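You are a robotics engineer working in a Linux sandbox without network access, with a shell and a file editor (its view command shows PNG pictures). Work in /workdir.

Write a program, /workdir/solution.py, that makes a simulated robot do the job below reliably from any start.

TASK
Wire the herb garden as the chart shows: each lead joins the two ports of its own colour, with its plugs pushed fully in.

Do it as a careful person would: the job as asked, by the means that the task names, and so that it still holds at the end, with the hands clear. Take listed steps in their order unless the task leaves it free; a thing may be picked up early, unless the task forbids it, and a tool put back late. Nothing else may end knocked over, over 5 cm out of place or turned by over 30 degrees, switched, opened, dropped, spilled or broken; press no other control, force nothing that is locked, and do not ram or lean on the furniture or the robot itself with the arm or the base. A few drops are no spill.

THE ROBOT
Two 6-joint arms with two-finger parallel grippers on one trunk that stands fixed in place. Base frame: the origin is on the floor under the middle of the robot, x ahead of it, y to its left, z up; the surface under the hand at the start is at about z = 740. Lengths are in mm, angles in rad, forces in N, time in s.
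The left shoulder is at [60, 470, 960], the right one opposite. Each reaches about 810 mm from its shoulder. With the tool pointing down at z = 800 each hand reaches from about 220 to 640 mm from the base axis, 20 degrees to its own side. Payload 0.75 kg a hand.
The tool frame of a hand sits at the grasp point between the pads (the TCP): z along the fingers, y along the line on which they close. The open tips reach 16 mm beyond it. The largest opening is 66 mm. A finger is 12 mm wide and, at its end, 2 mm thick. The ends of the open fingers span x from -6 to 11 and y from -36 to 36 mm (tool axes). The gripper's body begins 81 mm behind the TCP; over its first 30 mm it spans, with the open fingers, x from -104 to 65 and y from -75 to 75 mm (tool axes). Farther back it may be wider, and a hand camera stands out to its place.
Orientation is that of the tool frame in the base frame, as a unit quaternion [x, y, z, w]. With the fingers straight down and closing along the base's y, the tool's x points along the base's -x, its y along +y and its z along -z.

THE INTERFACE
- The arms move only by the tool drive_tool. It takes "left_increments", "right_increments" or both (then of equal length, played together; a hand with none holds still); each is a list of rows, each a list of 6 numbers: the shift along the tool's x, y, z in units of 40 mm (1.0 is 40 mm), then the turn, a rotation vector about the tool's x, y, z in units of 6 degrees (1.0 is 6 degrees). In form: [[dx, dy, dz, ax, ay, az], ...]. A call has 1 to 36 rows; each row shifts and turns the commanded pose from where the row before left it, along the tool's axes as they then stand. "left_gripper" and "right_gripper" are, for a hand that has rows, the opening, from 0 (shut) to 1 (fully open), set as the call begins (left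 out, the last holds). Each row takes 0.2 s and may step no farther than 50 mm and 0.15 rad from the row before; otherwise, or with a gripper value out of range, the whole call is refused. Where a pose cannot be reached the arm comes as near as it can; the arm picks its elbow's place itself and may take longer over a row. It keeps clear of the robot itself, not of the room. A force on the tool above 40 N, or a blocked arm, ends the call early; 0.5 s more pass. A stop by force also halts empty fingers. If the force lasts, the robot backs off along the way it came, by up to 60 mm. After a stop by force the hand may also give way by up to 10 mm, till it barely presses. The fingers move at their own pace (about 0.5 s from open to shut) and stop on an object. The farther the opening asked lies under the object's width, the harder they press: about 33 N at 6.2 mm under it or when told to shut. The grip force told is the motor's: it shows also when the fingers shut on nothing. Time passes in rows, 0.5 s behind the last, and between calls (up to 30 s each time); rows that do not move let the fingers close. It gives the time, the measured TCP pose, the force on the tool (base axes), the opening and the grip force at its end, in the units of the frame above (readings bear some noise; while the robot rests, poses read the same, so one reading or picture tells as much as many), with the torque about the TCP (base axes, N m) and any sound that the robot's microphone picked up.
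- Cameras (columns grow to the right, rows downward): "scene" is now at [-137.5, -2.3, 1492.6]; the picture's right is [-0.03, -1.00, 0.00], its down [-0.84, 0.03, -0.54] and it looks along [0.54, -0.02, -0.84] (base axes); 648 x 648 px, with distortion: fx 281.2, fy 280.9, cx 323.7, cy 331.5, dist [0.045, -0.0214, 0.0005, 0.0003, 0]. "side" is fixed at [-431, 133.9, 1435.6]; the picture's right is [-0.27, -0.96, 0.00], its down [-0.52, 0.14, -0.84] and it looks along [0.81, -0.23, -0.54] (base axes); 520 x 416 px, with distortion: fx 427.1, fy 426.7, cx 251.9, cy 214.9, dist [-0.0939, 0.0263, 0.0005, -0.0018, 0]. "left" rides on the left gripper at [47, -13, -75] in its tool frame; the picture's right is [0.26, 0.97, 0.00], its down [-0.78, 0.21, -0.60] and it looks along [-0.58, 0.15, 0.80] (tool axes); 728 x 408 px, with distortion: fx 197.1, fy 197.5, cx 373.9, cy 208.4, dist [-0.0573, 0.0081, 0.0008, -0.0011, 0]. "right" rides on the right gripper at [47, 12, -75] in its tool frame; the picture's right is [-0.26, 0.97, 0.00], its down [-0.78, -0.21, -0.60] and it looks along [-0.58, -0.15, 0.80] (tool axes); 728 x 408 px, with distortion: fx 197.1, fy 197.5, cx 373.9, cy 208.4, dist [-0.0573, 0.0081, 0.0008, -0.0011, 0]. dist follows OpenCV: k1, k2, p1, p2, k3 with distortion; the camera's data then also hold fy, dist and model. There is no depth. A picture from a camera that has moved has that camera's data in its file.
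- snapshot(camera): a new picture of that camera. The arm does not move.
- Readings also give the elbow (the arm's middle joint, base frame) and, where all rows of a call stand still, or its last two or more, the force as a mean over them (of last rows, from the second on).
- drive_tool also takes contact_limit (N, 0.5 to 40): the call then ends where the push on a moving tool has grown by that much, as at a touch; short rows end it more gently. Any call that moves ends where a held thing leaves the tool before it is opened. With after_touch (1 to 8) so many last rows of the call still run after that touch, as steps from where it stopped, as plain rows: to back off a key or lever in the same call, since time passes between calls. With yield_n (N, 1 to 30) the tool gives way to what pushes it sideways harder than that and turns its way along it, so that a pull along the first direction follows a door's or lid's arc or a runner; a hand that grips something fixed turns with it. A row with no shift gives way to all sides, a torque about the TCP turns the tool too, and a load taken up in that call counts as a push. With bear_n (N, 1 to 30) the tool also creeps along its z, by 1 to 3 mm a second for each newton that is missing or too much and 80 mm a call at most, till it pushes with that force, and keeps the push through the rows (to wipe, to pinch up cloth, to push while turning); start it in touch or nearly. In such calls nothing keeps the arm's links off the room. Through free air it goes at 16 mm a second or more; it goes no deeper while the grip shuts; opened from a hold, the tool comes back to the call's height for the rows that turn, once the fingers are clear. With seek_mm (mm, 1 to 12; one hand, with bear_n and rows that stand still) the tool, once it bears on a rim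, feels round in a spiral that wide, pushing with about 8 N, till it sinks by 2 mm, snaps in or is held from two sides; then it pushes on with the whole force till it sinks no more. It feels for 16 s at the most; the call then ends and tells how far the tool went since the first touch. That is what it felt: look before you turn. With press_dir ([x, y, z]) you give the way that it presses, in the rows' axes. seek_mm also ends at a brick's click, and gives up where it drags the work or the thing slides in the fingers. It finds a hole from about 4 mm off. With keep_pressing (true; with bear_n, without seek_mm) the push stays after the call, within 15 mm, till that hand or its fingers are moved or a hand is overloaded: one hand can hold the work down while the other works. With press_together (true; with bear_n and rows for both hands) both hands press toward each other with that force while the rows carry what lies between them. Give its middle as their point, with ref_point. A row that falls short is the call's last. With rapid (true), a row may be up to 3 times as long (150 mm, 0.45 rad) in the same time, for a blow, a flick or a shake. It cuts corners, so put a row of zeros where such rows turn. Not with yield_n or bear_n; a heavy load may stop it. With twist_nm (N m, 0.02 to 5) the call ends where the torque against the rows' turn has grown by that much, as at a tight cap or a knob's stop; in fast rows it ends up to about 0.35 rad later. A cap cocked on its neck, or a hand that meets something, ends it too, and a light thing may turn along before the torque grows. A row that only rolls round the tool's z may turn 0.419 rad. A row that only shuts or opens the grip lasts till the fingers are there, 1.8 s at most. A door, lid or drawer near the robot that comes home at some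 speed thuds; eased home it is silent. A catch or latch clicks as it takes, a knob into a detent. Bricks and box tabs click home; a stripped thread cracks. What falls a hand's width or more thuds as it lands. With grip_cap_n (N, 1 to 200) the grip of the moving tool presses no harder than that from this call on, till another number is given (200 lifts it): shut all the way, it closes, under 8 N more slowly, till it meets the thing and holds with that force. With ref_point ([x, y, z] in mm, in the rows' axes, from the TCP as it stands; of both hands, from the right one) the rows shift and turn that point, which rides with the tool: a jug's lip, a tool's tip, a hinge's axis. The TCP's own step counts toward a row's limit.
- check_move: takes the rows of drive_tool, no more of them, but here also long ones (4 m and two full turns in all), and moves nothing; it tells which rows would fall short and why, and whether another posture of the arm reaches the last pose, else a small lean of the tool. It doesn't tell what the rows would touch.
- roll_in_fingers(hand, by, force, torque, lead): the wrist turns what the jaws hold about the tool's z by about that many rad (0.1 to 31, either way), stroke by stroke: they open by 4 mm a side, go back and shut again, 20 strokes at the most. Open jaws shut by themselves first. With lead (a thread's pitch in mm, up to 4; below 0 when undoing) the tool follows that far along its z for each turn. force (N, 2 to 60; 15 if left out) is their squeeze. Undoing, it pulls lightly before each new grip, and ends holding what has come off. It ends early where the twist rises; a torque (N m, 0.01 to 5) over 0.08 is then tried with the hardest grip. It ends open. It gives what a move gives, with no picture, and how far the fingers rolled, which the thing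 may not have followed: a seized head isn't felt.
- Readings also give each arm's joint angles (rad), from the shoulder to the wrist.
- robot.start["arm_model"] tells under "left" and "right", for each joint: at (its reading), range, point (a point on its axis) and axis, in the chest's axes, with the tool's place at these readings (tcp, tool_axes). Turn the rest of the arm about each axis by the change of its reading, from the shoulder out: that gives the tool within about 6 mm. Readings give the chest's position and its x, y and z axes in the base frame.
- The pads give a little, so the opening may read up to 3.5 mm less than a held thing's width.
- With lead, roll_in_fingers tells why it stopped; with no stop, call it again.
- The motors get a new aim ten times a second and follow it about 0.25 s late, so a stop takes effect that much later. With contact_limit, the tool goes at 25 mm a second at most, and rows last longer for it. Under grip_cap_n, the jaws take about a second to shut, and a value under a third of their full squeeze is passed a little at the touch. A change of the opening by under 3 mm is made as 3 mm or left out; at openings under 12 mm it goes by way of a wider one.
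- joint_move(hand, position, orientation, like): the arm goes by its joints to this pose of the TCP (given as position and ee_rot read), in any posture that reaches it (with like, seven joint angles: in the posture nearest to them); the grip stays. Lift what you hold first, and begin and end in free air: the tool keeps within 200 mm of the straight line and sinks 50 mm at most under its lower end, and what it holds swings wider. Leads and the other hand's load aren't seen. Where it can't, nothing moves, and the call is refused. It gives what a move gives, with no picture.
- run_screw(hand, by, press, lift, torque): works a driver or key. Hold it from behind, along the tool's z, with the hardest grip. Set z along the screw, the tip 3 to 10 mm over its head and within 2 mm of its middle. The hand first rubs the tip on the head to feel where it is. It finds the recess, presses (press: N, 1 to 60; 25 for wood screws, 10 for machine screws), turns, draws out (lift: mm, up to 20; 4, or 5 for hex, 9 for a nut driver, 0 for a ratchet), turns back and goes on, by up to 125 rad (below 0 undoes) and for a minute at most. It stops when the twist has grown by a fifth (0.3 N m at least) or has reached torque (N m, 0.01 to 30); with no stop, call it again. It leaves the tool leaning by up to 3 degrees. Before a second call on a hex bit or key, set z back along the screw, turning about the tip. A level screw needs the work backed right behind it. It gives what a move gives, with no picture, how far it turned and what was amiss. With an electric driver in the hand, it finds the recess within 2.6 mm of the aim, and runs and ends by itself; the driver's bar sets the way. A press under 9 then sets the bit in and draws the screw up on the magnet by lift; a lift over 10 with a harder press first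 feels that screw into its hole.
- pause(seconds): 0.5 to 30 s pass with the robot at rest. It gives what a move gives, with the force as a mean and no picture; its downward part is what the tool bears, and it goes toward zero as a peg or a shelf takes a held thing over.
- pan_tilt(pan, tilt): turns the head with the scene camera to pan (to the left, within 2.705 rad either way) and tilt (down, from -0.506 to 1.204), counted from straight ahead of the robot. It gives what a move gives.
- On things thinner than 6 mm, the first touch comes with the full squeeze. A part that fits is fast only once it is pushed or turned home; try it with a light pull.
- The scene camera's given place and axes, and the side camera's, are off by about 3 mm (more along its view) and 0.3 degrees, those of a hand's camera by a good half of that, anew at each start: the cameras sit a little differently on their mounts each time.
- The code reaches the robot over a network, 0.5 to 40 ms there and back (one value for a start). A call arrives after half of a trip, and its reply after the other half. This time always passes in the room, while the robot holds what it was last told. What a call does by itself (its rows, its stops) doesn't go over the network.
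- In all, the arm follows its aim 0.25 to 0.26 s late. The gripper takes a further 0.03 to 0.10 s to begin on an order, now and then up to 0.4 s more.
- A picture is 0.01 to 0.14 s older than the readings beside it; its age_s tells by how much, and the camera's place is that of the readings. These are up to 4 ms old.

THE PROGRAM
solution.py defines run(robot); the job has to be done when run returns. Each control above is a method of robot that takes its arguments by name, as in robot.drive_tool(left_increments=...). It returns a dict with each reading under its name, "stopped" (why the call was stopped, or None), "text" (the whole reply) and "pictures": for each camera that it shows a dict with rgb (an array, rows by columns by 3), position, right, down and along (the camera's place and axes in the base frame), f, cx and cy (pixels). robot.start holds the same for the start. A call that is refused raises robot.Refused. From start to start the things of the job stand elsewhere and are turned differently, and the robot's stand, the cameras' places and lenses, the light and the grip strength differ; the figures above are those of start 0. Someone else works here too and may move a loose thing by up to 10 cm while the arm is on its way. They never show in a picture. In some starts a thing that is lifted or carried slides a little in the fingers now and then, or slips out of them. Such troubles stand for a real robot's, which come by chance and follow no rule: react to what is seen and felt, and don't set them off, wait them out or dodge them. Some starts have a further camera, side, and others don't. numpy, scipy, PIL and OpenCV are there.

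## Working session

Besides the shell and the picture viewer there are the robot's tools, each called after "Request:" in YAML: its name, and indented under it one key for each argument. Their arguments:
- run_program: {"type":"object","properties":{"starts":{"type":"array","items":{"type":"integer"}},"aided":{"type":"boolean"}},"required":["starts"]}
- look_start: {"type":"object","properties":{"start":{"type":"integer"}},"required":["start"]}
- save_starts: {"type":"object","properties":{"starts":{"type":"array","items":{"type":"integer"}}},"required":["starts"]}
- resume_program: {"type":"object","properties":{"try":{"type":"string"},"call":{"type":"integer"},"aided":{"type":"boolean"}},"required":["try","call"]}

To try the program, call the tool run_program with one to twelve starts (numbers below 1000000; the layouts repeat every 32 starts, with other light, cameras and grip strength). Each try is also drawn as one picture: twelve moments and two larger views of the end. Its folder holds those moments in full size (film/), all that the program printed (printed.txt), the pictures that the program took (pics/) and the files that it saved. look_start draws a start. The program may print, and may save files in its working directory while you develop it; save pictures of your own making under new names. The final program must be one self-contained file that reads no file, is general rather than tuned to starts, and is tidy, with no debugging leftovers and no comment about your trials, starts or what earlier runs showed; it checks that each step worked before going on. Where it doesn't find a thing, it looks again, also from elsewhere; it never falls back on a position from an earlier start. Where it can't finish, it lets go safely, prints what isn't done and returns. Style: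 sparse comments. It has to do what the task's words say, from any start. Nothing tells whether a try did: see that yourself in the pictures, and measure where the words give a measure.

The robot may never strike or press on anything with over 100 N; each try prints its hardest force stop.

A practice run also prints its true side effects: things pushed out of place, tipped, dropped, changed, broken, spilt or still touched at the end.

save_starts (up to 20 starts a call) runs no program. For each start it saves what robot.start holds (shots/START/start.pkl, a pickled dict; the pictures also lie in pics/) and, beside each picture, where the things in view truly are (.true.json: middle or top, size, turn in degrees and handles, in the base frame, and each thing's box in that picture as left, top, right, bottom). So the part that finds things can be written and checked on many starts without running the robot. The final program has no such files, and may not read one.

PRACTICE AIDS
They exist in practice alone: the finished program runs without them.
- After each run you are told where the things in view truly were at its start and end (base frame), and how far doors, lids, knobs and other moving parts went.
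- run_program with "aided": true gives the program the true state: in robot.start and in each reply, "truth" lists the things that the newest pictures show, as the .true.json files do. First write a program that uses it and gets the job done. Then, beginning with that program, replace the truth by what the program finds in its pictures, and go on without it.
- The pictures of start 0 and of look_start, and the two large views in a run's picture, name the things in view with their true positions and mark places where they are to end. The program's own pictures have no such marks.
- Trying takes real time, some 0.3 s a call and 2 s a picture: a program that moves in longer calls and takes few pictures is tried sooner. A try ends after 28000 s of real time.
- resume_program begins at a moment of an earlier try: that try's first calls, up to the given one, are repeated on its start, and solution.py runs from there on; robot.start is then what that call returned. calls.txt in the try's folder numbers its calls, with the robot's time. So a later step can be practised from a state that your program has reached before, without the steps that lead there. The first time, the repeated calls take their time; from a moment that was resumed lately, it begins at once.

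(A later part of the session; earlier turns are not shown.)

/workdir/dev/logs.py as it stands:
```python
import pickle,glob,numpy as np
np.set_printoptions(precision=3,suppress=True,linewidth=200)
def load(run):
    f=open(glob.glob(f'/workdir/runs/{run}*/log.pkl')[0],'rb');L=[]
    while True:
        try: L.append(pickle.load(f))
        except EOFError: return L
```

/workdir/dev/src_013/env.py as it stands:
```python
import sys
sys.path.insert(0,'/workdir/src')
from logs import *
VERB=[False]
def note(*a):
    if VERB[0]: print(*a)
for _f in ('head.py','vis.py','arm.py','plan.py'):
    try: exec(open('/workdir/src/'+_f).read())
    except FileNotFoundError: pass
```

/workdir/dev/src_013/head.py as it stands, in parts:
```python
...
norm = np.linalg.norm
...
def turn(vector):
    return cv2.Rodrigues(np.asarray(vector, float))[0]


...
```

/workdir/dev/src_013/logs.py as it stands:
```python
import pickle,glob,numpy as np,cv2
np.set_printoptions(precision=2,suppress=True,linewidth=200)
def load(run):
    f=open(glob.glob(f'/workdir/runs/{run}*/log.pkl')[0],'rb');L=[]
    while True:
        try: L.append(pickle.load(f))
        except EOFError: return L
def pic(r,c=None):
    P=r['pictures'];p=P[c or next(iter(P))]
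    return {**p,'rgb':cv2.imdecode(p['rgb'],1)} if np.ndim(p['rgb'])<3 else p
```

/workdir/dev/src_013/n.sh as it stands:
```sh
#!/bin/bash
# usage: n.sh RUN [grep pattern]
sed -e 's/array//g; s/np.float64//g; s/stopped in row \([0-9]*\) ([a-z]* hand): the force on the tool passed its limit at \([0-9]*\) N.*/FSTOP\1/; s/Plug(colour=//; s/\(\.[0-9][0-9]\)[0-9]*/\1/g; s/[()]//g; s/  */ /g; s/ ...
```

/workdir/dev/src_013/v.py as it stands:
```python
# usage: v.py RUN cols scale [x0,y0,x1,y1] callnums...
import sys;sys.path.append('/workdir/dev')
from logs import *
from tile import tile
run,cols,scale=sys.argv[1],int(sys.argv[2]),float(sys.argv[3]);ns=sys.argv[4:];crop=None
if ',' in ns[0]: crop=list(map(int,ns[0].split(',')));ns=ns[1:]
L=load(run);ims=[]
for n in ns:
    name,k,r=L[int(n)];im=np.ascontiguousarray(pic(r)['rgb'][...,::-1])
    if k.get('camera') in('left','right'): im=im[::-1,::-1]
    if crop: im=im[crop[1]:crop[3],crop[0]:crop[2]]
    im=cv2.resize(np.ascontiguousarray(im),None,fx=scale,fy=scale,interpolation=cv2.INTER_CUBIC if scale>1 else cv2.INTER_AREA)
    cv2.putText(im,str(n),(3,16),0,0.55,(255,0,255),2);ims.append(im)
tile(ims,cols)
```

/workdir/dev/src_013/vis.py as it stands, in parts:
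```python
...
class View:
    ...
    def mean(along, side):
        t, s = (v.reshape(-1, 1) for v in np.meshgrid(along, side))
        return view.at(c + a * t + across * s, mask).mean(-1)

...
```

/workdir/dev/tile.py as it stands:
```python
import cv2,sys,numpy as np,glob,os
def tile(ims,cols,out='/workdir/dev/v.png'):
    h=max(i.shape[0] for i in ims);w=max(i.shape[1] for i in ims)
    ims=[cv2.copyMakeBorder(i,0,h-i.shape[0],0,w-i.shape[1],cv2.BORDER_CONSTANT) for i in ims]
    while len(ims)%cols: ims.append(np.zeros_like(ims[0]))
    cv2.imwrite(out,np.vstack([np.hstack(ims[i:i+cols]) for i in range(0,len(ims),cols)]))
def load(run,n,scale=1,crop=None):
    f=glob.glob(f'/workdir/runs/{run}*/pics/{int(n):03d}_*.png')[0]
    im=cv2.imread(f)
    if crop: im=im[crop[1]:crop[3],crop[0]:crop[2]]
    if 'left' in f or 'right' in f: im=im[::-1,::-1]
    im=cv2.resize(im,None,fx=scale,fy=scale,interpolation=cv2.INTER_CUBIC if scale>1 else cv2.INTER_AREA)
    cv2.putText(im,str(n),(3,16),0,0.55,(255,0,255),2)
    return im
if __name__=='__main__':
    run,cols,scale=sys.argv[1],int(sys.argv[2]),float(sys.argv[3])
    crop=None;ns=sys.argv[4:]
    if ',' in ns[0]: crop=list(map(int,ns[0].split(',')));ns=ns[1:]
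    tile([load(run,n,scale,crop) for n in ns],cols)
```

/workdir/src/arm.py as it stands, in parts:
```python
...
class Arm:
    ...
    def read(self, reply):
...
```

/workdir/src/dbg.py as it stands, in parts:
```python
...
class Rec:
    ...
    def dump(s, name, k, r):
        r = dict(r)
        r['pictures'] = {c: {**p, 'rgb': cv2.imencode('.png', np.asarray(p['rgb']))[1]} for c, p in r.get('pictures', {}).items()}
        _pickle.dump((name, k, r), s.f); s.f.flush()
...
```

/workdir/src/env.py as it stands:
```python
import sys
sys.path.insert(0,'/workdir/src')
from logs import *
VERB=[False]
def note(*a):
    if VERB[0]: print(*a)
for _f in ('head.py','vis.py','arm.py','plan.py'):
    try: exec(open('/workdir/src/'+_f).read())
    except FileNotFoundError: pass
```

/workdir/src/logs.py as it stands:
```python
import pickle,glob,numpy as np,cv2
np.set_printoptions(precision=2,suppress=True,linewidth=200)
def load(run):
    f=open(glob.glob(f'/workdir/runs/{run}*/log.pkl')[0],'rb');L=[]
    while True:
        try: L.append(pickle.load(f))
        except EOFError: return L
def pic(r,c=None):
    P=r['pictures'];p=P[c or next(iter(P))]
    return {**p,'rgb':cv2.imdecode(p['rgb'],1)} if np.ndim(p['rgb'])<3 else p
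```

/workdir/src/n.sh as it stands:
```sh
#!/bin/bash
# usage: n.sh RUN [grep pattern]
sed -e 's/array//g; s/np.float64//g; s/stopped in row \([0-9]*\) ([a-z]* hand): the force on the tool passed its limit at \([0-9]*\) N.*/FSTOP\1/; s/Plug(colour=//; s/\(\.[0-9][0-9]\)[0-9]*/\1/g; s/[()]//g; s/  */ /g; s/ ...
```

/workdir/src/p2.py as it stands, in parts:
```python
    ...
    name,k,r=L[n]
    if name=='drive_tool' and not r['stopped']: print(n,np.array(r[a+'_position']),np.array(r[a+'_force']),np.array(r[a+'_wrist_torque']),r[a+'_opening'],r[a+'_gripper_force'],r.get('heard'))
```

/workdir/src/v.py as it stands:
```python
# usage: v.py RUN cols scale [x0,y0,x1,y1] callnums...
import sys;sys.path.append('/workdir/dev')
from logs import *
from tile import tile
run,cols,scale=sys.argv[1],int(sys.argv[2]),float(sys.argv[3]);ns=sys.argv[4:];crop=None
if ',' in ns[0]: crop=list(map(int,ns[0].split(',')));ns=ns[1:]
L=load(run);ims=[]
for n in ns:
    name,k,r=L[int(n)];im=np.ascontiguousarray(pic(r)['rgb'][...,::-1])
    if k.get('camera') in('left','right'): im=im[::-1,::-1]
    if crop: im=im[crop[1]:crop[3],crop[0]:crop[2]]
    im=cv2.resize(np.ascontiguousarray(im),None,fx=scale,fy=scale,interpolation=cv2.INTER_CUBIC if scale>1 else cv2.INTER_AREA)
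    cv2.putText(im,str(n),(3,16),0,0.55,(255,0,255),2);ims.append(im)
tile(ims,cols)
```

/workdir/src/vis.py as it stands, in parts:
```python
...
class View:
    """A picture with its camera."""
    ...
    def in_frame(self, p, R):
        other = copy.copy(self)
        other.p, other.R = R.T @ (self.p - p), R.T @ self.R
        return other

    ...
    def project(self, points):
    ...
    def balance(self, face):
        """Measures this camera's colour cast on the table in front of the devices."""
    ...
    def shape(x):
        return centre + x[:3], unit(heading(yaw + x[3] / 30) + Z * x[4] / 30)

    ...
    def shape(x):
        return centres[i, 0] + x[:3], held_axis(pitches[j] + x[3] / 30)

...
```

View /workdir/dev/v1.png

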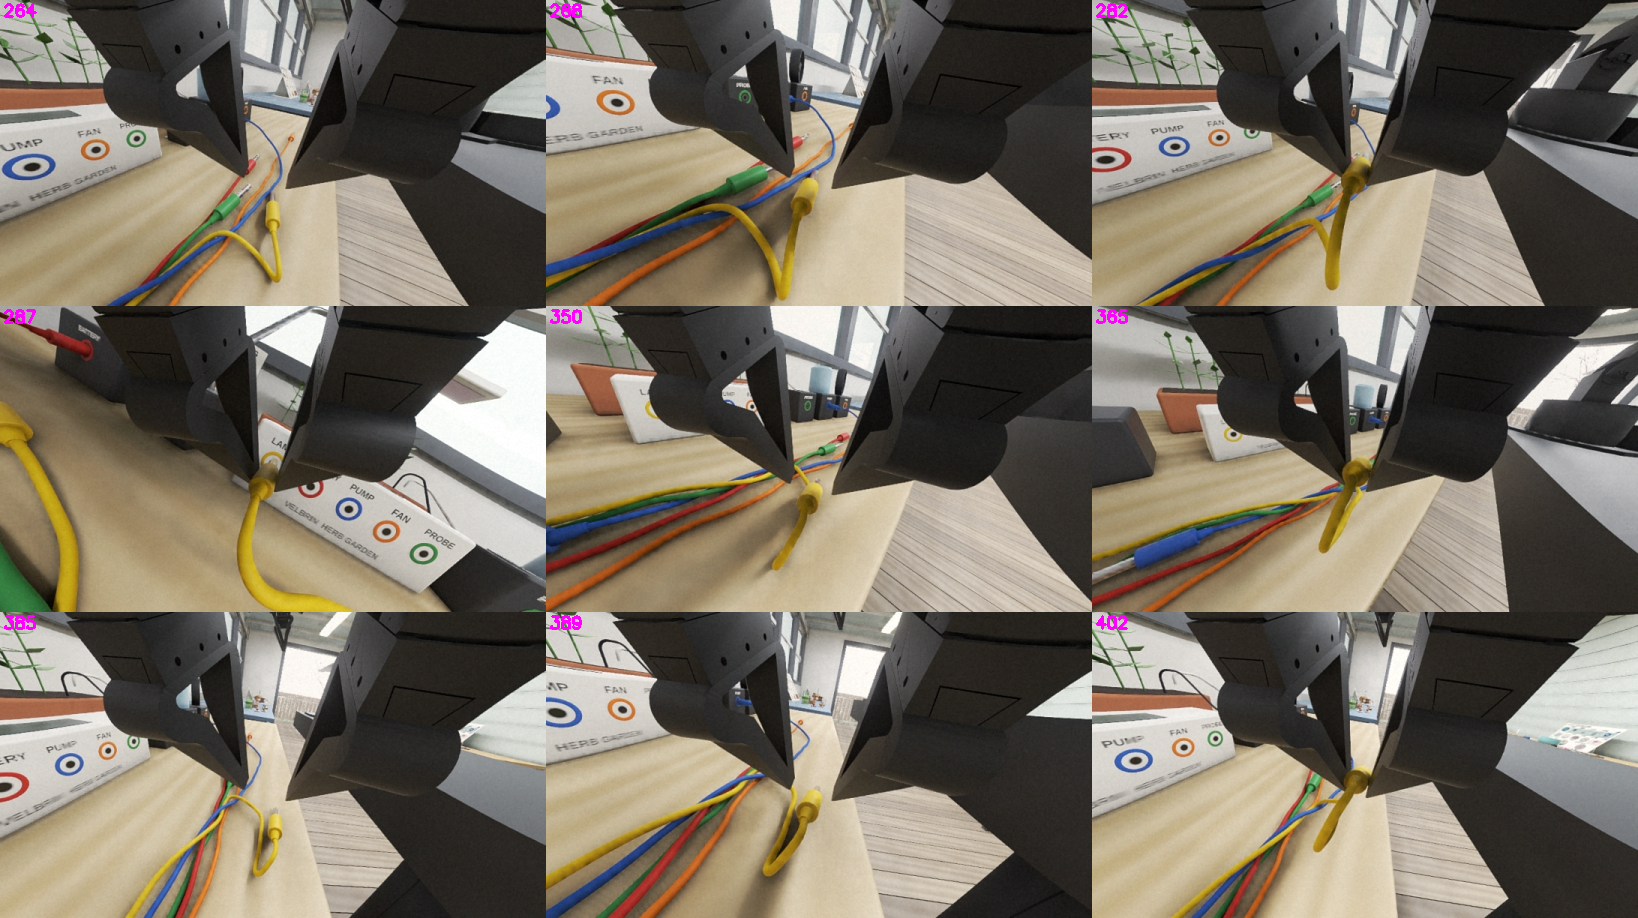

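```bash
cd /workdir/src; python3 v.py 017_start5 3 1.9 150,270,480,420 219 255 343 430 575 624 660 693 731 785 836 1011; W=200 ./n.sh 017_start5 'MOVE|spot|laid|^ green' | tail -16; W=200 ./n.sh 017_start5 'FAIL|lying|PLUG' | awk '/t 341.3/{f=1} /t 550/{f=0} f' | cut -c1-150
```

```text
 green [1.0, [301., 172.], 125, 0.93, [359. , -177.5], 250] [290, 178, 747, 124, 347, -189, 747, 74]
MOVE 'green', centre=[301., 172., 747.], yaw=2.17 left [0. 10.] t 864.60
 spot 4.39, 'green', centre=[294., 110., 747.], yaw=1.96
 laid [1.5 -0.8 -0.6] 12.50
 green [1.0, [296. , 129.5], 150, 0.95, [359. , -181.5], 255] [281, 132, 747, 146, 347, -194, 747, 110]
MOVE 'green', centre=[296. , 129.5, 747. ], yaw=2.61 left [15. 0.] t 906.40
 spot 4.77, 'green', centre=[310., 60., 747.], yaw=1.57
 laid [0.8 -0.9 -5.2] 12.50
 green [0.94, [378.5, -91.5], 270] [229, 78, 607, 129, 369, -104, 747, 88]
 green [0.67, [518.5, -251.5], 204] [227, -77, 676, 121, 501, -240, 782, 179]
 green [0.65, [518.5, -250. ], 165] [226, -78, 676, 123, 501, -240, 782, 179]
 spot 3.94, 'yellow', centre=[326., -50., 747.], yaw=-1.57
 laid [1.2 -1.7 -2.7] 12.60
 green [] [233, -84, 671, 106, 501, -240, 782, 179]
 green [] [233, -84, 671, 106, 501, -240, 782, 179]
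 green [] [231, -98, 665, 111, 501, -240, 782, 0]
PLUG 'yellow', centre=[319., -138., 747.], yaw=4.89 left [30. 0. -18.] [514. 38. 782.] 0.00 t 341.30
 lying 1.18 [309.5 -152. 747. ] 290.83 [309.2, -147.5, 750.1], [0.3, -0.9, -0.2], 0.87
 lying 1.23 [308.2 -150. 750.1] 289.58 [307.4, -148.1, 750.4], [0.3, -0.9, -0.2], 0.87
 lying 1.27 [308.9 -152.6 750.4] 289.58 [308.1, -149.3, 749.3], [0.3, -0.9, -0.1], 0.92
 FAIL yellow no entry
PLUG 'yellow', centre=[308., -18., 747.], yaw=5.13 left [30. 0. -18.] [514. 38. 782.] 2.61 t 455.20
 lying 1.12 [304.5 -41. 747. ] 300.00 [296.3, -27.2, 758.1], [0.5, -0.8, -0.3], 0.85
 lying 1.28 [293.8 -28.2 758.1] 295.42 [294.2, -27.9, 758.2], [0.5, -0.8, -0.3], 0.89
 lying 1.26 [292.7 -27.9 758.2] 295.42 [296.6, -31.8, 754.6], [0.5, -0.9, -0.3], 0.71
 FAIL yellow no entry
PLUG 'yellow', centre=[296.5, -30.5, 747. ], yaw=4.53 left [30. 0. -18.] [514. 38. 782.] 0.00 t 495.90
 lying 1.20 [282.5 -47.5 747. ] 270.00 [283.5, -40.6, 751.6], [-0.1, -1. , -0.3], 0.85
 lying 1.15 [281. -41.6 751.6] 265.42 [282.5, -40.1, 752.5], [-0.1, -1. , -0.3], 0.90
 lying 1.15 [281. -43.1 752.5] 265.42 [282.2, -40.7, 752.3], [-0.1, -1. , -0.3], 0.90
 FAIL yellow no entry
PLUG 'yellow', centre=[295., -67., 747.], yaw=5.05 left [30. 0. -18.] [514. 38. 782.] 0.47 t 534.80
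 lying 0.96 [284. -85.5 747. ] 295.42 [282.5, -81.8, 751.3], [0.4, -0.9, -0.2], 0.76
 lying 1.18 [281.5 -79.8 751.3] 289.58 [275.8, -70.7, 764.4], [0.3, -0.9, -0.4], 0.54
 lying 1.12 [275.8 -69.2 764.4] 289.58 [280.3, -77.8, 755.8], [0.3, -0.9, -0.3], 0.70
 FAIL yellow moved
```

View /workdir/dev/v.png

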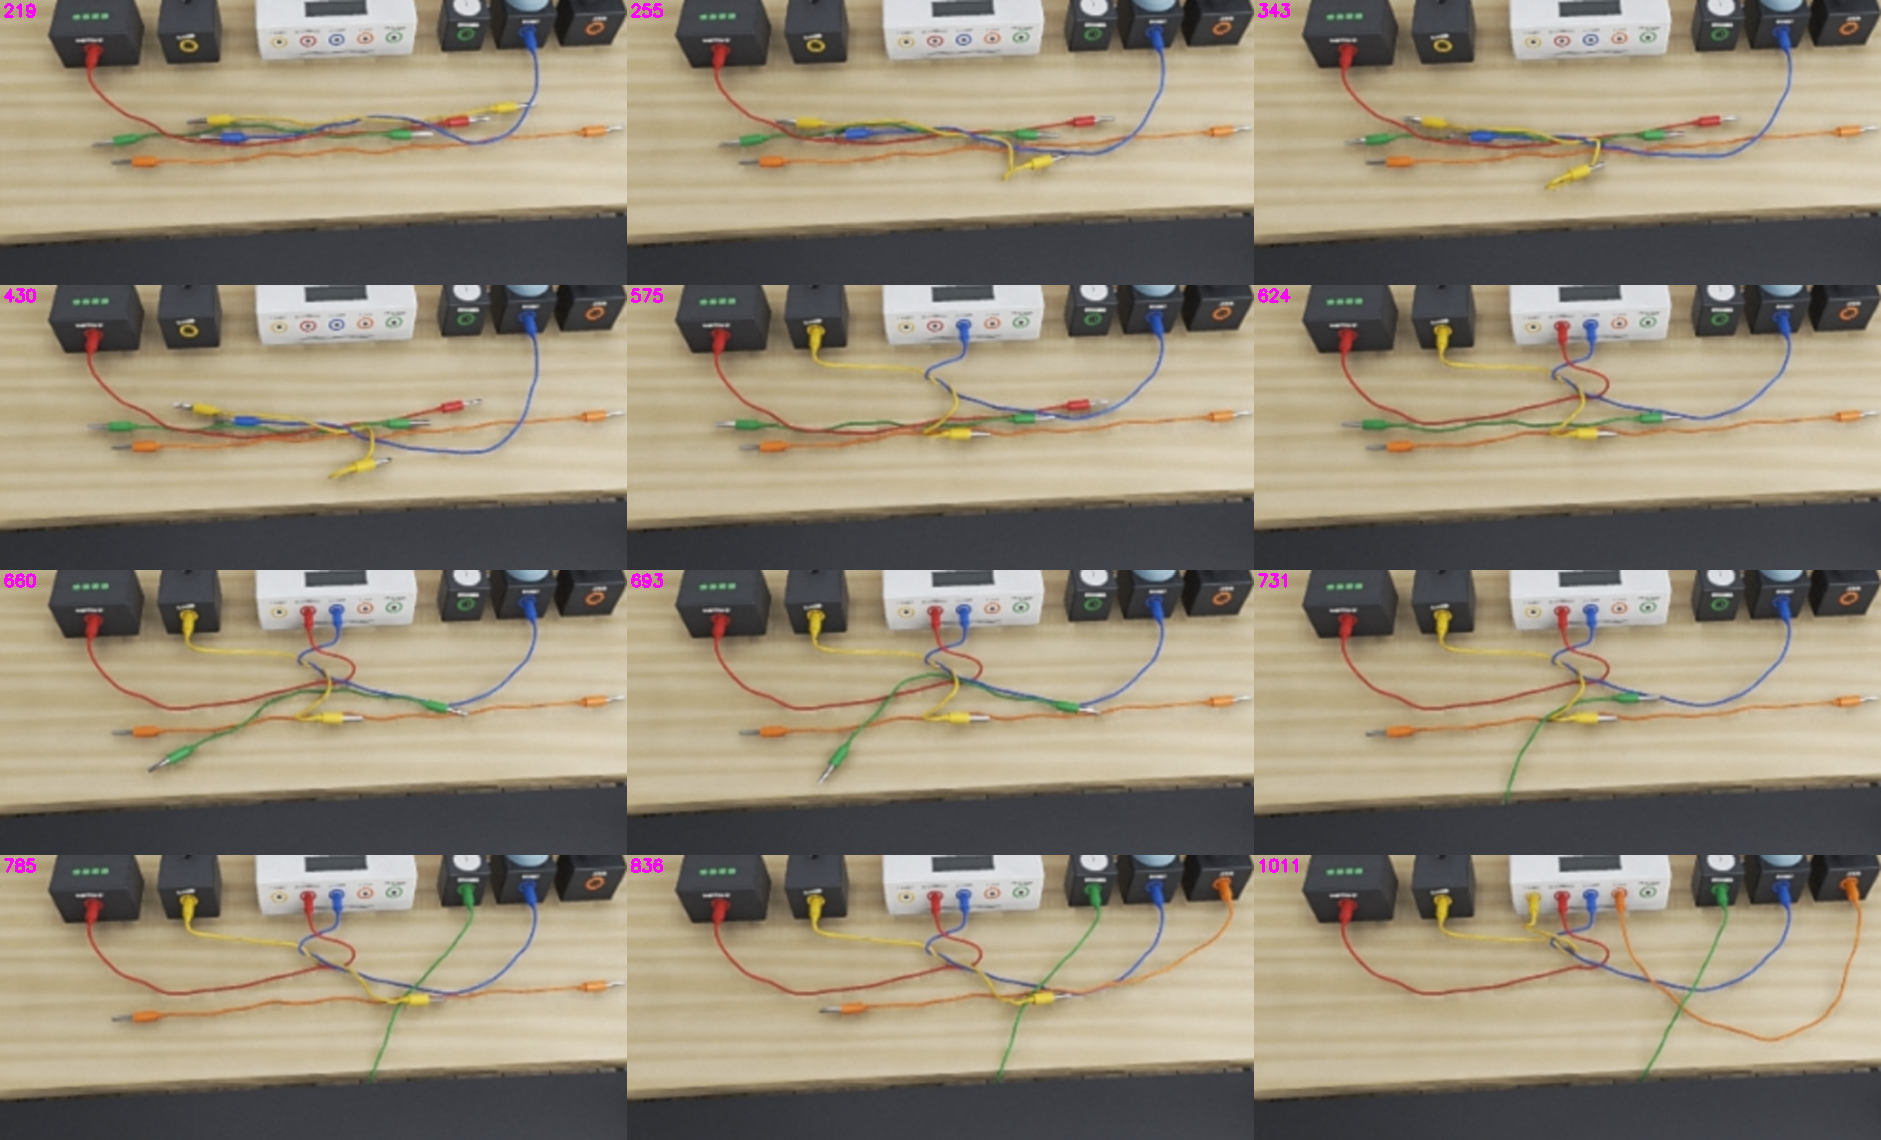

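```bash
cd /workdir/src; W=170 ./n.sh 017_start6 'PLUG|MOVE|FAIL|lying|pic|^ green' | awk '/pic 628/{f=1} /t 905/{f=0} f'; W=150 ./n.sh 017_start6 '^ green|pic.*scene' | tail -5; python3 v.py 017_start6 3 1.9 150,270,480,420 482 628 703; cp ../dev/v.png ../dev/v1.png;  W=150 ./n.sh 017_start4 'PLUG|FAIL|aim|held \[|held None|mouth|shut|CUT|pic|lying|fingers' | awk '/t 403.4/{f=1} /t 619/{f=0} f' | awk '!/aim -26|aim -12|aim -3/'
```

```text
 pic 628 scene
 green [0.6, [334.5, -120. ], 35] [501, -184, 782, 2, 321, -136, 747, 49]
PLUG 'green', centre=[334.5, -120. , 747. ], yaw=6.88 right [30. 0. 0.] [504. -288. 782.] 2.39 t 869.90
 pic 631 right
 pic 633 right
 pic 637 right
 lying 0.95 [337. -141.5 747. ] 229.58 [347.2, -137.6, 733.4], [-0.6, -0.8, -0.2], 0.56
 FAIL green turned
 pic 641 scene
 green [0.6, [334.5, -118.5], 210] [501, -184, 782, 2, 321, -136, 747, 49]
MOVE 'green', centre=[334.5, -118.5, 747. ], yaw=-2.19 right [-15. 10.] t 886.90
 pic 645 right
 lying 1.16 [334. -134. 747.] 229.58 [329.7, -148.7, 711.7], [-0.6, -0.8, -0.1], 0.45
 lying 0.48 [350.5 -108.5 747. ] 55.42 [349.5, -108.1, 747. ], [0.6, 0.8, 0. ], 0.28
 FAIL green unseen
 pic 649 scene
 green [0.59, [334.5, -120. ], 216] [501, -184, 782, 2, 321, -136, 747, 49]
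 green [0.59, [334.5, -120. ], 216] [501, -184, 782, 2, 321, -136, 747, 49]
 pic 703 scene
 green [0.83, [329., -122.], 215] [501, -184, 782, 2, 320, -132, 747, 37]
 pic 765 scene
 green [] [501, -184, 782, 2, 330, -142, 747, 37]
PLUG 'orange', centre=[394. , -3.5, 747. ], yaw=2.35 right [25. 0. 12.] [512. -88. 782.] 2.79 t 403.40
 pic 287 right
 pic 289 right
 mouth [506.5 -85.9 779. ] [-5.5 2.1 -3. ]
 pic 293 right
 lying 1.19 [381.5 -4. 747. ] 124.58 [373.7, 5.5, 734.8], [-0.6, 0.8, -0.2], 0.82
 pic 295 right
 lying 1.30 [374.2 12. 734.8] 125.83 [377.5, 3.6, 743.1], [-0.6, 0.8, -0.2], 0.87
 pic 297 right
 lying 1.30 [376. 5.1 743.1] 125.83 [376.6, 5.6, 741.6], [-0.6, 0.8, -0.2], 0.79
 fingers blocked 5.39 at 3 12.50 12.50 covered 0.00
 shut 12.80 [5.2 -1.3 13.2]
 pic 309 right
 held [5.6, -0.2, 7. ], 39.0 12.80 [379, 8, 823, 170, 76]
 pic 315 right
 held None 12.80 [459, -96, 778, 49, 89]
 aim 8 [-9.5 3.1 -5.5] [0. 0.9 1. ] [-20.6 -12.5 8.3] [471, -89, 775, 45, 89]
 pic 322 right
 held [4.6, -1. , 9. ], 30.4 12.80 [460, -93, 780, 123, 90]
 aim 8 [-6.5 1.4 -3.7] [0. 1.3 0.5] [-16.5 -10.9 5.8] [471, -88, 778, 5, 81]
 pic 329 right
 held None 12.80 [458, -90, 781, 3, 82]
 aim 8 [-6.3 3. -1.4] [0. 0.5 0.6] [-15.1 -11.6 4.8] [471, -88, 782, 1, 81]
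 pic 336 right
 held None 12.80 [457, -91, 780, 1, 82]
 aim 8 [-6.6 0.5 -3.9] [0. 1.3 0.6] [-16.6 -14.6 5.6] [471, -91, 774, 3, 81]
 pic 343 right
 held None 12.80 [458, -91, 780, 1, 82]
 aim 8 [-6. 0.9 -3.1] [0. 1. 1.1] [-16.5 -12.9 5.6] [471, -93, 778, 4, 81]
 pic 350 right
 held None 12.80 [456, -92, 780, 2, 82]
 aim 8 [-6.4 1.7 -3.1] [0. 1.6 1.1] [-16.6 -13.2 6.1] [471, -87, 778, 2, 81]
 FAIL orange no entry
 pic 373 scene
PLUG 'orange', centre=[377., -30., 747.], yaw=2.35 right [30. 0. 12.] [512. -88. 782.] 0.00 t 523.60
 pic 376 right
 lying 1.22 [364.5 -32. 747. ] 130.42 [360.5, -26.6, 737.7], [-0.7, 0.7, -0.2], 0.82
 pic 378 right
 lying 1.27 [358. -24.6 737.7] 135.00 [361. , -25.6, 740.3], [-0.7, 0.7, -0.2], 0.79
 pic 380 right
 lying 1.30 [359.5 -24.1 740.3] 135.00 [360.2, -23.8, 739.5], [-0.7, 0.7, -0.1], 0.78
 fingers blocked 22.27 at 6 12.50 9.50 covered 0.00
 shut 12.80 [8. -0.2 13.3]
 pic 391 right
 held [8.2, -1. , 9.5], 42.6 12.80 [360, -23, 821, 164, 80]
 pic 397 right
 held [11.2, -1.4, 13.8], 61.0 12.80 [460, -95, 780, 73, 92]
 aim 8 [-4.4 3. -1.2] [0. -0.3 1.3] [-12.9 -10.6 6.8] [473, -93, 787, 15, 110]
 CUT right FSTOP5
 pic 421 right
 pic 423 right
 pic 425 right
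 pic 436 scene
```

```bash
cd /workdir/src; python3 v.py 017_start4 4 1.7 250,100,500,330 297 309 315 322 380 391 397 421; python3 - <<'E'
import cv2,numpy as np,subprocess
a=cv2.imread('../dev/v1.png');b=cv2.imread('../dev/v.png')
subprocess.run('python3 v.py 017_start6 2 1.1 637 645',shell=True);c=cv2.imread('../dev/v.png')
W=1700
ims=[cv2.resize(i,(W,i.shape[0]*W//i.shape[1])) for i in (a,c,b)]
cv2.imwrite('../dev/v.png',np.vstack(ims))
E
```

```text
(no output)
```

View /workdir/dev/v.png

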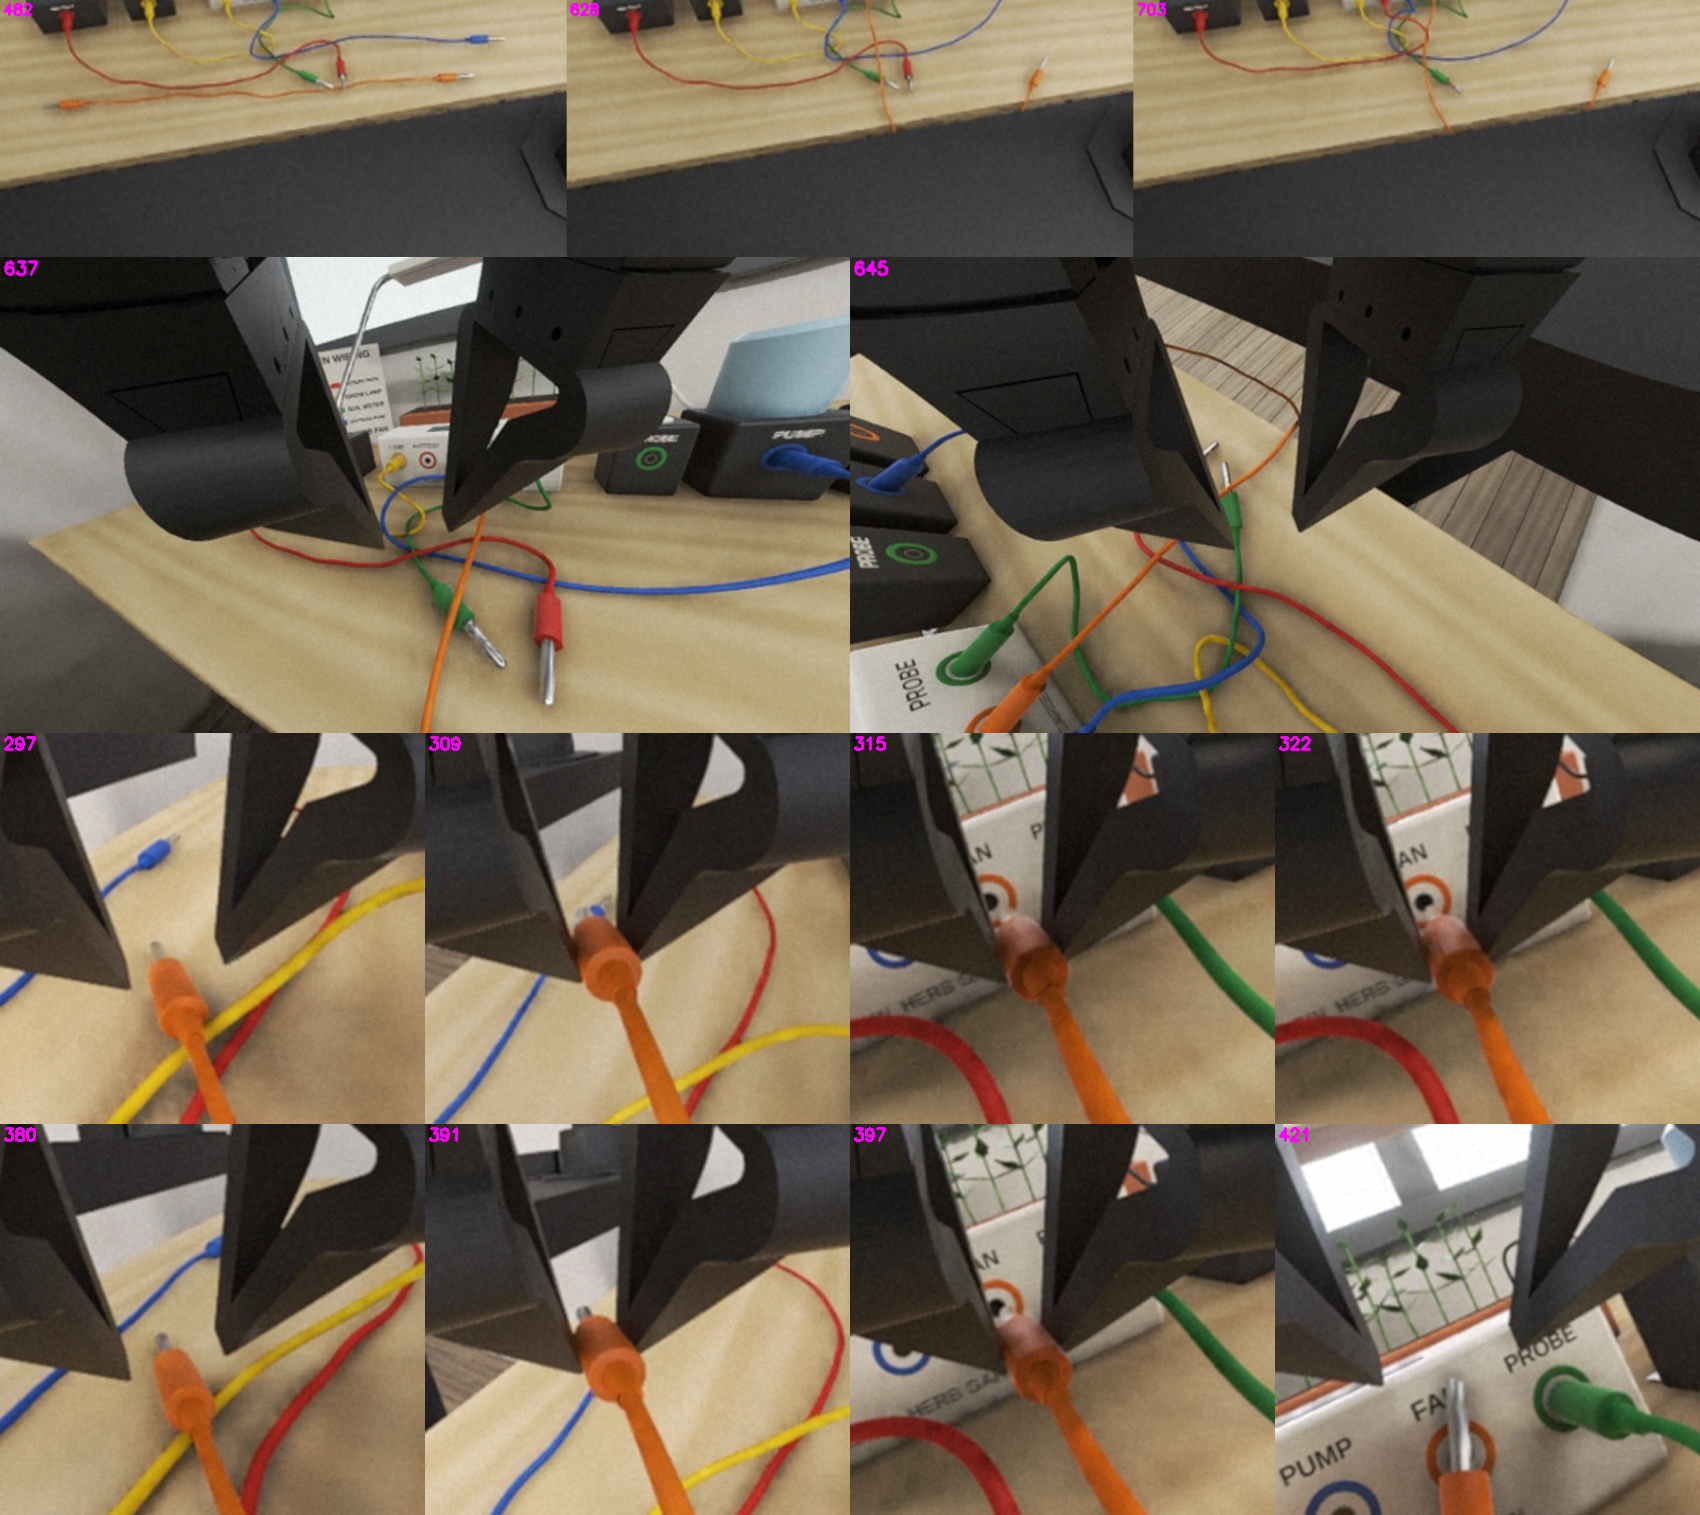

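```bash
cd /workdir/src; cat > p4.py <<'E'
import re,glob,numpy as np
np.set_printoptions(precision=1,suppress=True,linewidth=200)
good=[];bad=[];H=[]
for f in sorted(glob.glob('/workdir/runs/017*/notes.txt')):
    T=open(f).read().replace('array','').replace('np.float64','').split('\n')
    last=None;h=[]
    for l in T:
        if l.startswith('PLUG'): h=[]
        if l.strip().startswith('held ('):
            v=list(map(float,re.findall(r'-?[\d.]+',l)[:4]));h.append(v)
            if len(h)==2: H.append(h[0]+h[1])
        if l.strip().startswith('aim 8'):
            v=list(map(float,re.findall(r'-?\d+\.?\d*',l)))
            x=v[10]%50 if len(v)>10 else -1
            (good if 25<=x<40 else bad).append((v[1],np.hypot(v[2],v[3]),x))
print('in',np.array(sorted(good))[:14].T,len(good));print('out',np.array(sorted(bad))[-14:].T,len(bad))
H=np.array(H)
def tip(h): p=np.radians(h[:,3]);return h[:,[0,2]]+44*np.c_[-np.cos(p),np.sin(p)]
p=np.radians(H[:,3]);d=tip(H[:,4:])-tip(H[:,:4]);print('tip vertical diff',np.sort(d[:,0]*np.sin(p)+d[:,1]*np.cos(p)))
print('pitch diff',np.sort(H[:,7]-H[:,3]))
print('along',np.sort(-H[:,0]*np.cos(p)+H[:,2]*np.sin(p)))
E
python3 p4.py; for s in 0 1 2; do W=100 ./n.sh 017_start$s 'MOVE|FAIL|False \[.* t '; done
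```

```text
in [[-8.4 -6.5 -5.  -4.8 -4.7 -4.7 -4.6 -3.8 -3.8 -3.1 -2.9 -2.9 -2.8 -2.6]
 [ 3.   2.7  3.5  0.8  1.8  2.2  2.4  1.8  2.7  3.1  2.   2.   2.9  1.3]
 [28.  28.  29.  29.  29.  28.  29.  30.  25.  27.  27.  28.  26.  27. ]] 79
out [[-5.2 -5.1 -4.9 -4.7 -4.7 -4.6 -4.5 -4.4 -4.3 -4.  -3.7 -3.6 -2.7 -0.9]
 [ 3.1  1.9  3.5  2.3  3.9  4.8  2.2  3.2  3.   1.6  2.9  1.6  1.3  0.4]
 [21.  21.  21.  21.  24.  21.  23.  23.  23.  21.  24.  22.  21.  20. ]] 47
tip vertical diff [-14.7  -8.5  -7.2  -6.3  -5.7  -4.4  -3.7  -2.9  -2.4  -2.4  -1.8  -1.8  -1.8  -1.7  -1.7  -1.6  -1.6  -1.6  -1.5  -1.5  -1.5  -1.4  -1.2  -1.2  -1.1  -1.   -0.9  -0.9  -0.8  -0.8  -0.7  -0.6  -0.6
  -0.6  -0.5  -0.5  -0.4  -0.3  -0.3  -0.2  -0.2  -0.2  -0.2  -0.1  -0.1  -0.1  -0.    0.1   0.1   0.3   0.3   0.4   0.4   0.5   0.6   0.6   0.7   0.7   0.8   0.8   1.    1.    1.1   1.2   1.2   1.4
   1.5   1.8   2.1   2.1   2.2   2.6   2.7   2.9   3.5   3.6   4.    5.4  19.1  20.1  21.2]
pitch diff [-17.7  -9.3  -9.3  -8.6  -5.2  -4.4  -4.2  -3.9  -3.9  -3.6  -3.1  -2.8  -2.8  -2.7  -2.5  -2.5  -2.4  -2.4  -2.1  -2.   -1.8  -1.7  -1.6  -1.6  -1.6  -1.6  -1.4  -1.4  -1.3  -1.   -1.   -0.8  -0.8
  -0.7  -0.7  -0.5  -0.4  -0.4  -0.4  -0.3  -0.3  -0.3  -0.1  -0.1   0.    0.    0.    0.    0.1   0.1   0.3   0.6   0.8   0.8   0.8   0.8   0.9   0.9   1.    1.1   1.2   1.4   1.5   1.6   1.7   1.7
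   1.8   1.8   1.9   1.9   2.3   2.4   2.8   3.1   3.1   4.    5.3   6.8  18.4  21.4  26.5]
along [-9.5 -4.7 -2.2 -0.6 -0.3  0.1  0.2  0.4  0.4  0.5  0.5  0.6  0.7  1.   1.   1.1  1.2  1.3  1.5  2.   2.1  2.2  2.4  2.4  2.6  2.7  2.9  3.   3.   3.1  3.2  3.4  3.4  3.6  3.6  3.7  4.3  4.3  4.5
  4.6  4.6  4.6  4.8  4.9  5.   5.   5.   5.1  5.1  5.2  5.3  5.4  5.5  5.6  5.6  5.7  6.   6.   6.   6.1  6.3  6.4  6.4  6.5  6.5  6.6  7.2  7.4  8.9  8.9  8.9  9.   9.1  9.2  9.2  9.9 10.5 10.5
 10.8 11.1 17.3]
MOVE 'yellow', centre=[415., -50., 747.], yaw=0.86 right [30. -10.] t 7.90
 RESULT yellow 2.06 False [451, 65, 782, 90, 90] t 118.00
MOVE 'red', centre=[367.5, 246. , 747. ], yaw=2.25 left [-15. 0.] t 272.60
 FAIL red no entry
MOVE 'orange', centre=[248.5, 239.5, 747. ], yaw=1.57 left [0. 10.] t 858.00
 FAIL orange no entry
MOVE 'orange', centre=[228.5, -398. , 747. ], yaw=5.67 right [-15. 0.] t 1081.10
 FAIL blue turned
MOVE 'yellow', centre=[455. , -317.5, 747. ], yaw=4.71 right [15. 0.] t 187.90
 RESULT yellow None False [] t 300.90
MOVE 'yellow', centre=[461. , 158.5, 747. ], yaw=2.09 left [15. 0.] t 377.40
MOVE 'red', centre=[439., 396., 747.], yaw=2.69 left [0. 0.] t 495.30
MOVE 'red', centre=[425., 376., 747.], yaw=2.69 left [-15. 0.] t 538.80
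 RESULT orange 2.90 False [551, -430, 782, 95, 91] t 737.70
 RESULT green None False [] t 411.50
MOVE 'yellow', centre=[439.5, -144. , 747. ], yaw=0.0 right [30. 0.] t 484.80
 RESULT green 10.40 False [490, -134, 782, 96, 91] t 703.10
 RESULT orange None False [495, -434, 787, 2, 153] t 919.40
MOVE 'orange', centre=[499. , -417.5, 747. ], yaw=0.96 right [15. -34.] t 1007.10
```

```bash
cd /workdir/src; cat > p5.py <<'E'
import re,glob,numpy as np
np.set_printoptions(precision=1,suppress=True,linewidth=200)
R=[]
for f in sorted(glob.glob('/workdir/runs/017*/notes.txt')):
    T=open(f).read().replace('array','').replace('np.float64','').split('\n')
    for l in T:
        s=l.strip()
        if l.startswith('PLUG'): rec=dict(run=f[14:24],col=re.search(r"'(\w+)'",l)[1],h=[],a=[],pics=[],ring=0)
        if s.startswith('pic'): pic=s.split()[1]
        if s.startswith('held ('): rec['h'].append(list(map(float,re.findall(r'-?[\d.]+',l)[:4])));rec['pics'].append(pic)
        if s.startswith('held None'): rec['h'].append([np.nan]*4);rec['pics'].append(pic)
        if s.startswith('ring') and len(rec['h'])==2: rec['ring']=int(s.split()[-1])
        if s.startswith(('aim -12','aim -3','aim 8')):
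            v=list(map(float,re.findall(r'-?\d+\.?\d*',l)))
            if len(v)<15: continue
            rec['a'].append((v[12]+34*np.sin(np.radians(v[14]-90))-782-v[3],v[14]-90,v[1],v[10]%50))
            if len(rec['a'])==3: R.append(rec)
e1=np.array([r['a'][0][0] for r in R]);e2=np.array([r['a'][1][0] for r in R]);ok=np.array([r['a'][2][3]>=25 for r in R])
print(len(R),'first-try in',ok.mean());print('first fit err',np.percentile(e1,[5,16,50,84,95]));print('second',np.percentile(e2,[5,16,50,84,95]));print('mean',np.percentile((e1+e2)/2,[5,16,50,84,95]))
for r,a,b,o in zip(R,e1,e2,ok):
    if abs(a)>3 or abs(b)>3 or not o: print(r['run'],r['col'],r['pics'][:2],np.array(r['h'][0]),np.array(r['h'][1]),'err %.1f %.1f'%(a,b),'tilt',r['a'][0][1],r['a'][1][1],'ring',r['ring'],o)
E
python3 p5.py
```

```text
85 first-try in 0.7764705882352941
first fit err [-2.7 -1.1  0.5  2.2  3.6]
second [-4.8 -0.7  0.7  2.5  5.3]
mean [-3.6 -0.6  0.5  2.   5.6]
017_start0 red ['346', '351'] [ 3.4 -2.6 13.8 40.9] [ 3.1 -2.2 14.2 37. ] err -2.6 -5.3 tilt -2.0 -6.0 ring 27 False
017_start0 orange ['667', '672'] [ 7.7 -2.6 14.5 31.6] [ 8.5 -2.6 14.2 38.4] err 0.6 5.5 tilt 1.0 7.0 ring 40 False
017_start0 orange ['751', '756'] [ 9.9 -3.  15.5 25.7] [10.4 -2.9 16.6 26.5] err 3.3 4.6 tilt 4.0 5.0 ring 39 True
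017_start1 yellow ['191', '197'] [-3.3  0.6 22.5 41.1] [-5.6  0.7 22.7 23.4] err 2.0 -12.1 tilt 2.0 -15.0 ring 29 False
017_start1 orange ['509', '514'] [ 3.9 -2.3 17.2 34.6] [ 4.4 -1.7 15.3 31.5] err 5.4 1.3 tilt 5.0 2.0 ring 47 True
017_start1 green ['577', '582'] [ 6.8 -1.9 18.2 38.8] [ 5.8 -2.3 18.9 29.5] err 1.0 -6.3 tilt 1.0 -9.0 ring 35 False
017_start2 green ['249', '258'] [ 1.  -2.9 16.3 43.7] [nan nan nan nan] err -12.7 -6.4 tilt -10.0 -2.0 ring 0 False
017_start2 green ['466', '471'] [15.3 -4.7 12.5 37. ] [18.3 -4.7 12.5 36.2] err 3.7 6.5 tilt 6.0 5.0 ring 38 False
017_start2 orange ['601', '606'] [ 3.6 -3.4 15.1 30.6] [ 8.4 -2.  14.1 57.1] err -1.3 15.0 tilt -1.0 22.0 ring 47 False
017_start3 green ['333', '340'] [ 0.5 -0.5 18.1 39.5] [ 0.5 -0.2 18.8 38.5] err -3.6 -3.2 tilt 1.0 0.0 ring 46 False
017_start4 yellow ['87', '92'] [ 8.2  1.7 12.6 30.7] [ 8.5  1.4 13.4 31.6] err 2.2 3.3 tilt 2.0 3.0 ring 35 True
017_start4 green ['147', '152'] [ 8.  -1.1 14.7 31. ] [ 7.6 -0.6 14.5 25.8] err 2.5 -1.6 tilt 2.0 -3.0 ring 38 False
017_start4 green ['241', '246'] [ 9.2 -1.3 14.1 32. ] [ 8.4 -1.4 14.9 29.3] err 1.5 -0.2 tilt 1.0 -2.0 ring 35 False
017_start4 orange ['309', '315'] [ 5.6 -0.2  7.  39. ] [nan nan nan nan] err -4.2 -3.0 tilt -1.0 -1.0 ring 30 False
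017_start4 orange ['391', '397'] [ 8.2 -1.   9.5 42.6] [11.2 -1.4 13.8 61. ] err -0.2 17.5 tilt 2.0 20.0 ring 27 False
017_start4 orange ['561', '566'] [ 3.8 -1.2 19.1 38.4] [ 4.7 -0.2 14.6 34. ] err 8.2 3.2 tilt 9.0 5.0 ring 36 True
017_start5 blue ['68', '73'] [ 6.8 -0.5 14.  30.1] [ 7.7 -0.3 12.6 30.7] err -0.6 -0.3 tilt -2.0 -1.0 ring 42 False
017_start5 red ['181', '186'] [ 3.3 -1.7 15.1 31.6] [ 2.4 -1.8 16.1 30. ] err 0.5 -1.1 tilt 0.0 -2.0 ring 46 False
017_start5 yellow ['282', '287'] [ 4.4 -1.5  9.7 41.9] [ 9.6 -1.6 10.5 63.3] err 5.0 23.5 tilt 3.0 23.0 ring 25 False
017_start5 yellow ['857', '862'] [13.3 -3.   0.7 41.3] [13.2 -2.9  0.3 39.6] err -10.1 -9.7 tilt -8.0 -10.0 ring 35 False
017_start6 yellow ['304', '309'] [ 2.3 -2.  19.6 38.8] [ 2.8 -2.4 20.9 41.6] err 0.0 3.7 tilt 0.0 3.0 ring 32 False
017_start7 yellow ['307', '312'] [ 6.4 -5.2 16.3 29.4] [ 6.8 -5.  16.7 33.4] err 1.8 3.6 tilt 2.0 5.0 ring 34 False
017_start7 orange ['595', '600'] [ 7.1 -5.2 20.5 44.2] [ 5.  -5.7 20.6 34.9] err 8.5 3.6 tilt 11.0 3.0 ring 0 False
```

```bash
cd /workdir/src; cat > d1.py <<'E'
# dataset of held pictures: picture in tool frame, colour, fit, truth
from env import *
import re,sys
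D=[]
for f in sorted(glob.glob('/workdir/runs/01[7-9]*/notes.txt')):
    run=f[14:].split('/')[0];L=load(run+'/'if 0 else run);T=open(f).read().replace('array','').replace('np.float64','').split('\n')
    skew={'left':np.eye(3),'right':np.eye(3)};wood={}
    face=None
    for l in T:
        s=l.strip()
        if s.startswith('ports [') : face=float(re.search(r'\[(\d+)\.',s)[1])
        if l.startswith(('PLUG','MOVE')): col=re.search(r"'(\w+)'",l)[1];k=0;tilt=float(re.search(r'(left|right) \[\s*(-?\d+)',l)[2])
        if s.startswith('pic'):
            n,cam=int(s.split()[1]),s.split()[2]
            if cam!='scene' and cam not in wood: wood[cam]=View(pic(L[n][2])).balance(face)
        if s.startswith('skew'): skew[cam]=turn(np.radians(list(map(float,re.findall(r'-?\d+\.?\d*',s)))))@skew[cam]
        if s.startswith('again'): k=-99
        if s.startswith(('held (','held None')):
            r=L[n][2];m=n
            while cam+'_position' not in L[m][2]: m-=1
            q=L[m][2];p=np.array(q[cam+'_position']);R=Rotation.from_quat(q[cam+'_ee_rot']).as_matrix()
            tr=[t for t in r.get('truth',q.get('truth',[])) if t['name']==col+' plug' and norm(p-t['centre'])<75]
            fit=list(map(float,re.findall(r'-?[\d.]+',s)[:4])) if 'None' not in s[:10] else None
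            if k>=0 and tr: D.append(dict(run=run,n=n,k=k,col=col,cam=cam,pic=r['pictures'][cam],p=p,R=R,skew=skew[cam],wood=wood[cam],fit=fit,truth=tr[0],tilt=tilt))
            k+=1
pickle.dump(D,open('/workdir/dev/held.pkl','wb'));print(len(D),D[0]['truth'])
E
python3 d1.py; cat > d2.py <<'E'
from env import *
sys.path.append('../dev')
from tile import tile
D=pickle.load(open('/workdir/dev/held.pkl','rb'));ims=[]
for d in [d for d in D if d['k']==0][::2]:
    im=cv2.imdecode(d['pic']['rgb'],1)[::-1,::-1,::-1];v=View({**d['pic'],'rgb':im}).in_frame(d['p'],d['R']);u=np.array([727,407])-v.project(np.array([[0,0,18.]]))[0];x,y=u.astype(int)
    ims.append(cv2.resize(np.ascontiguousarray(im[y-40:y+34,x-27:x+27]),None,fx=3.2,fy=3.2,interpolation=cv2.INTER_CUBIC))
tile(ims,11)
E
python3 d2.py
```

```text
218 {'name': 'yellow plug', 'centre': [324.0, -11.0, 814.0], 'size': [14.0, 14.0, 68.0], 'yaw': 129.0, 'tilt': 89, 'foot_top_z': [804.0, 825.0]}
```

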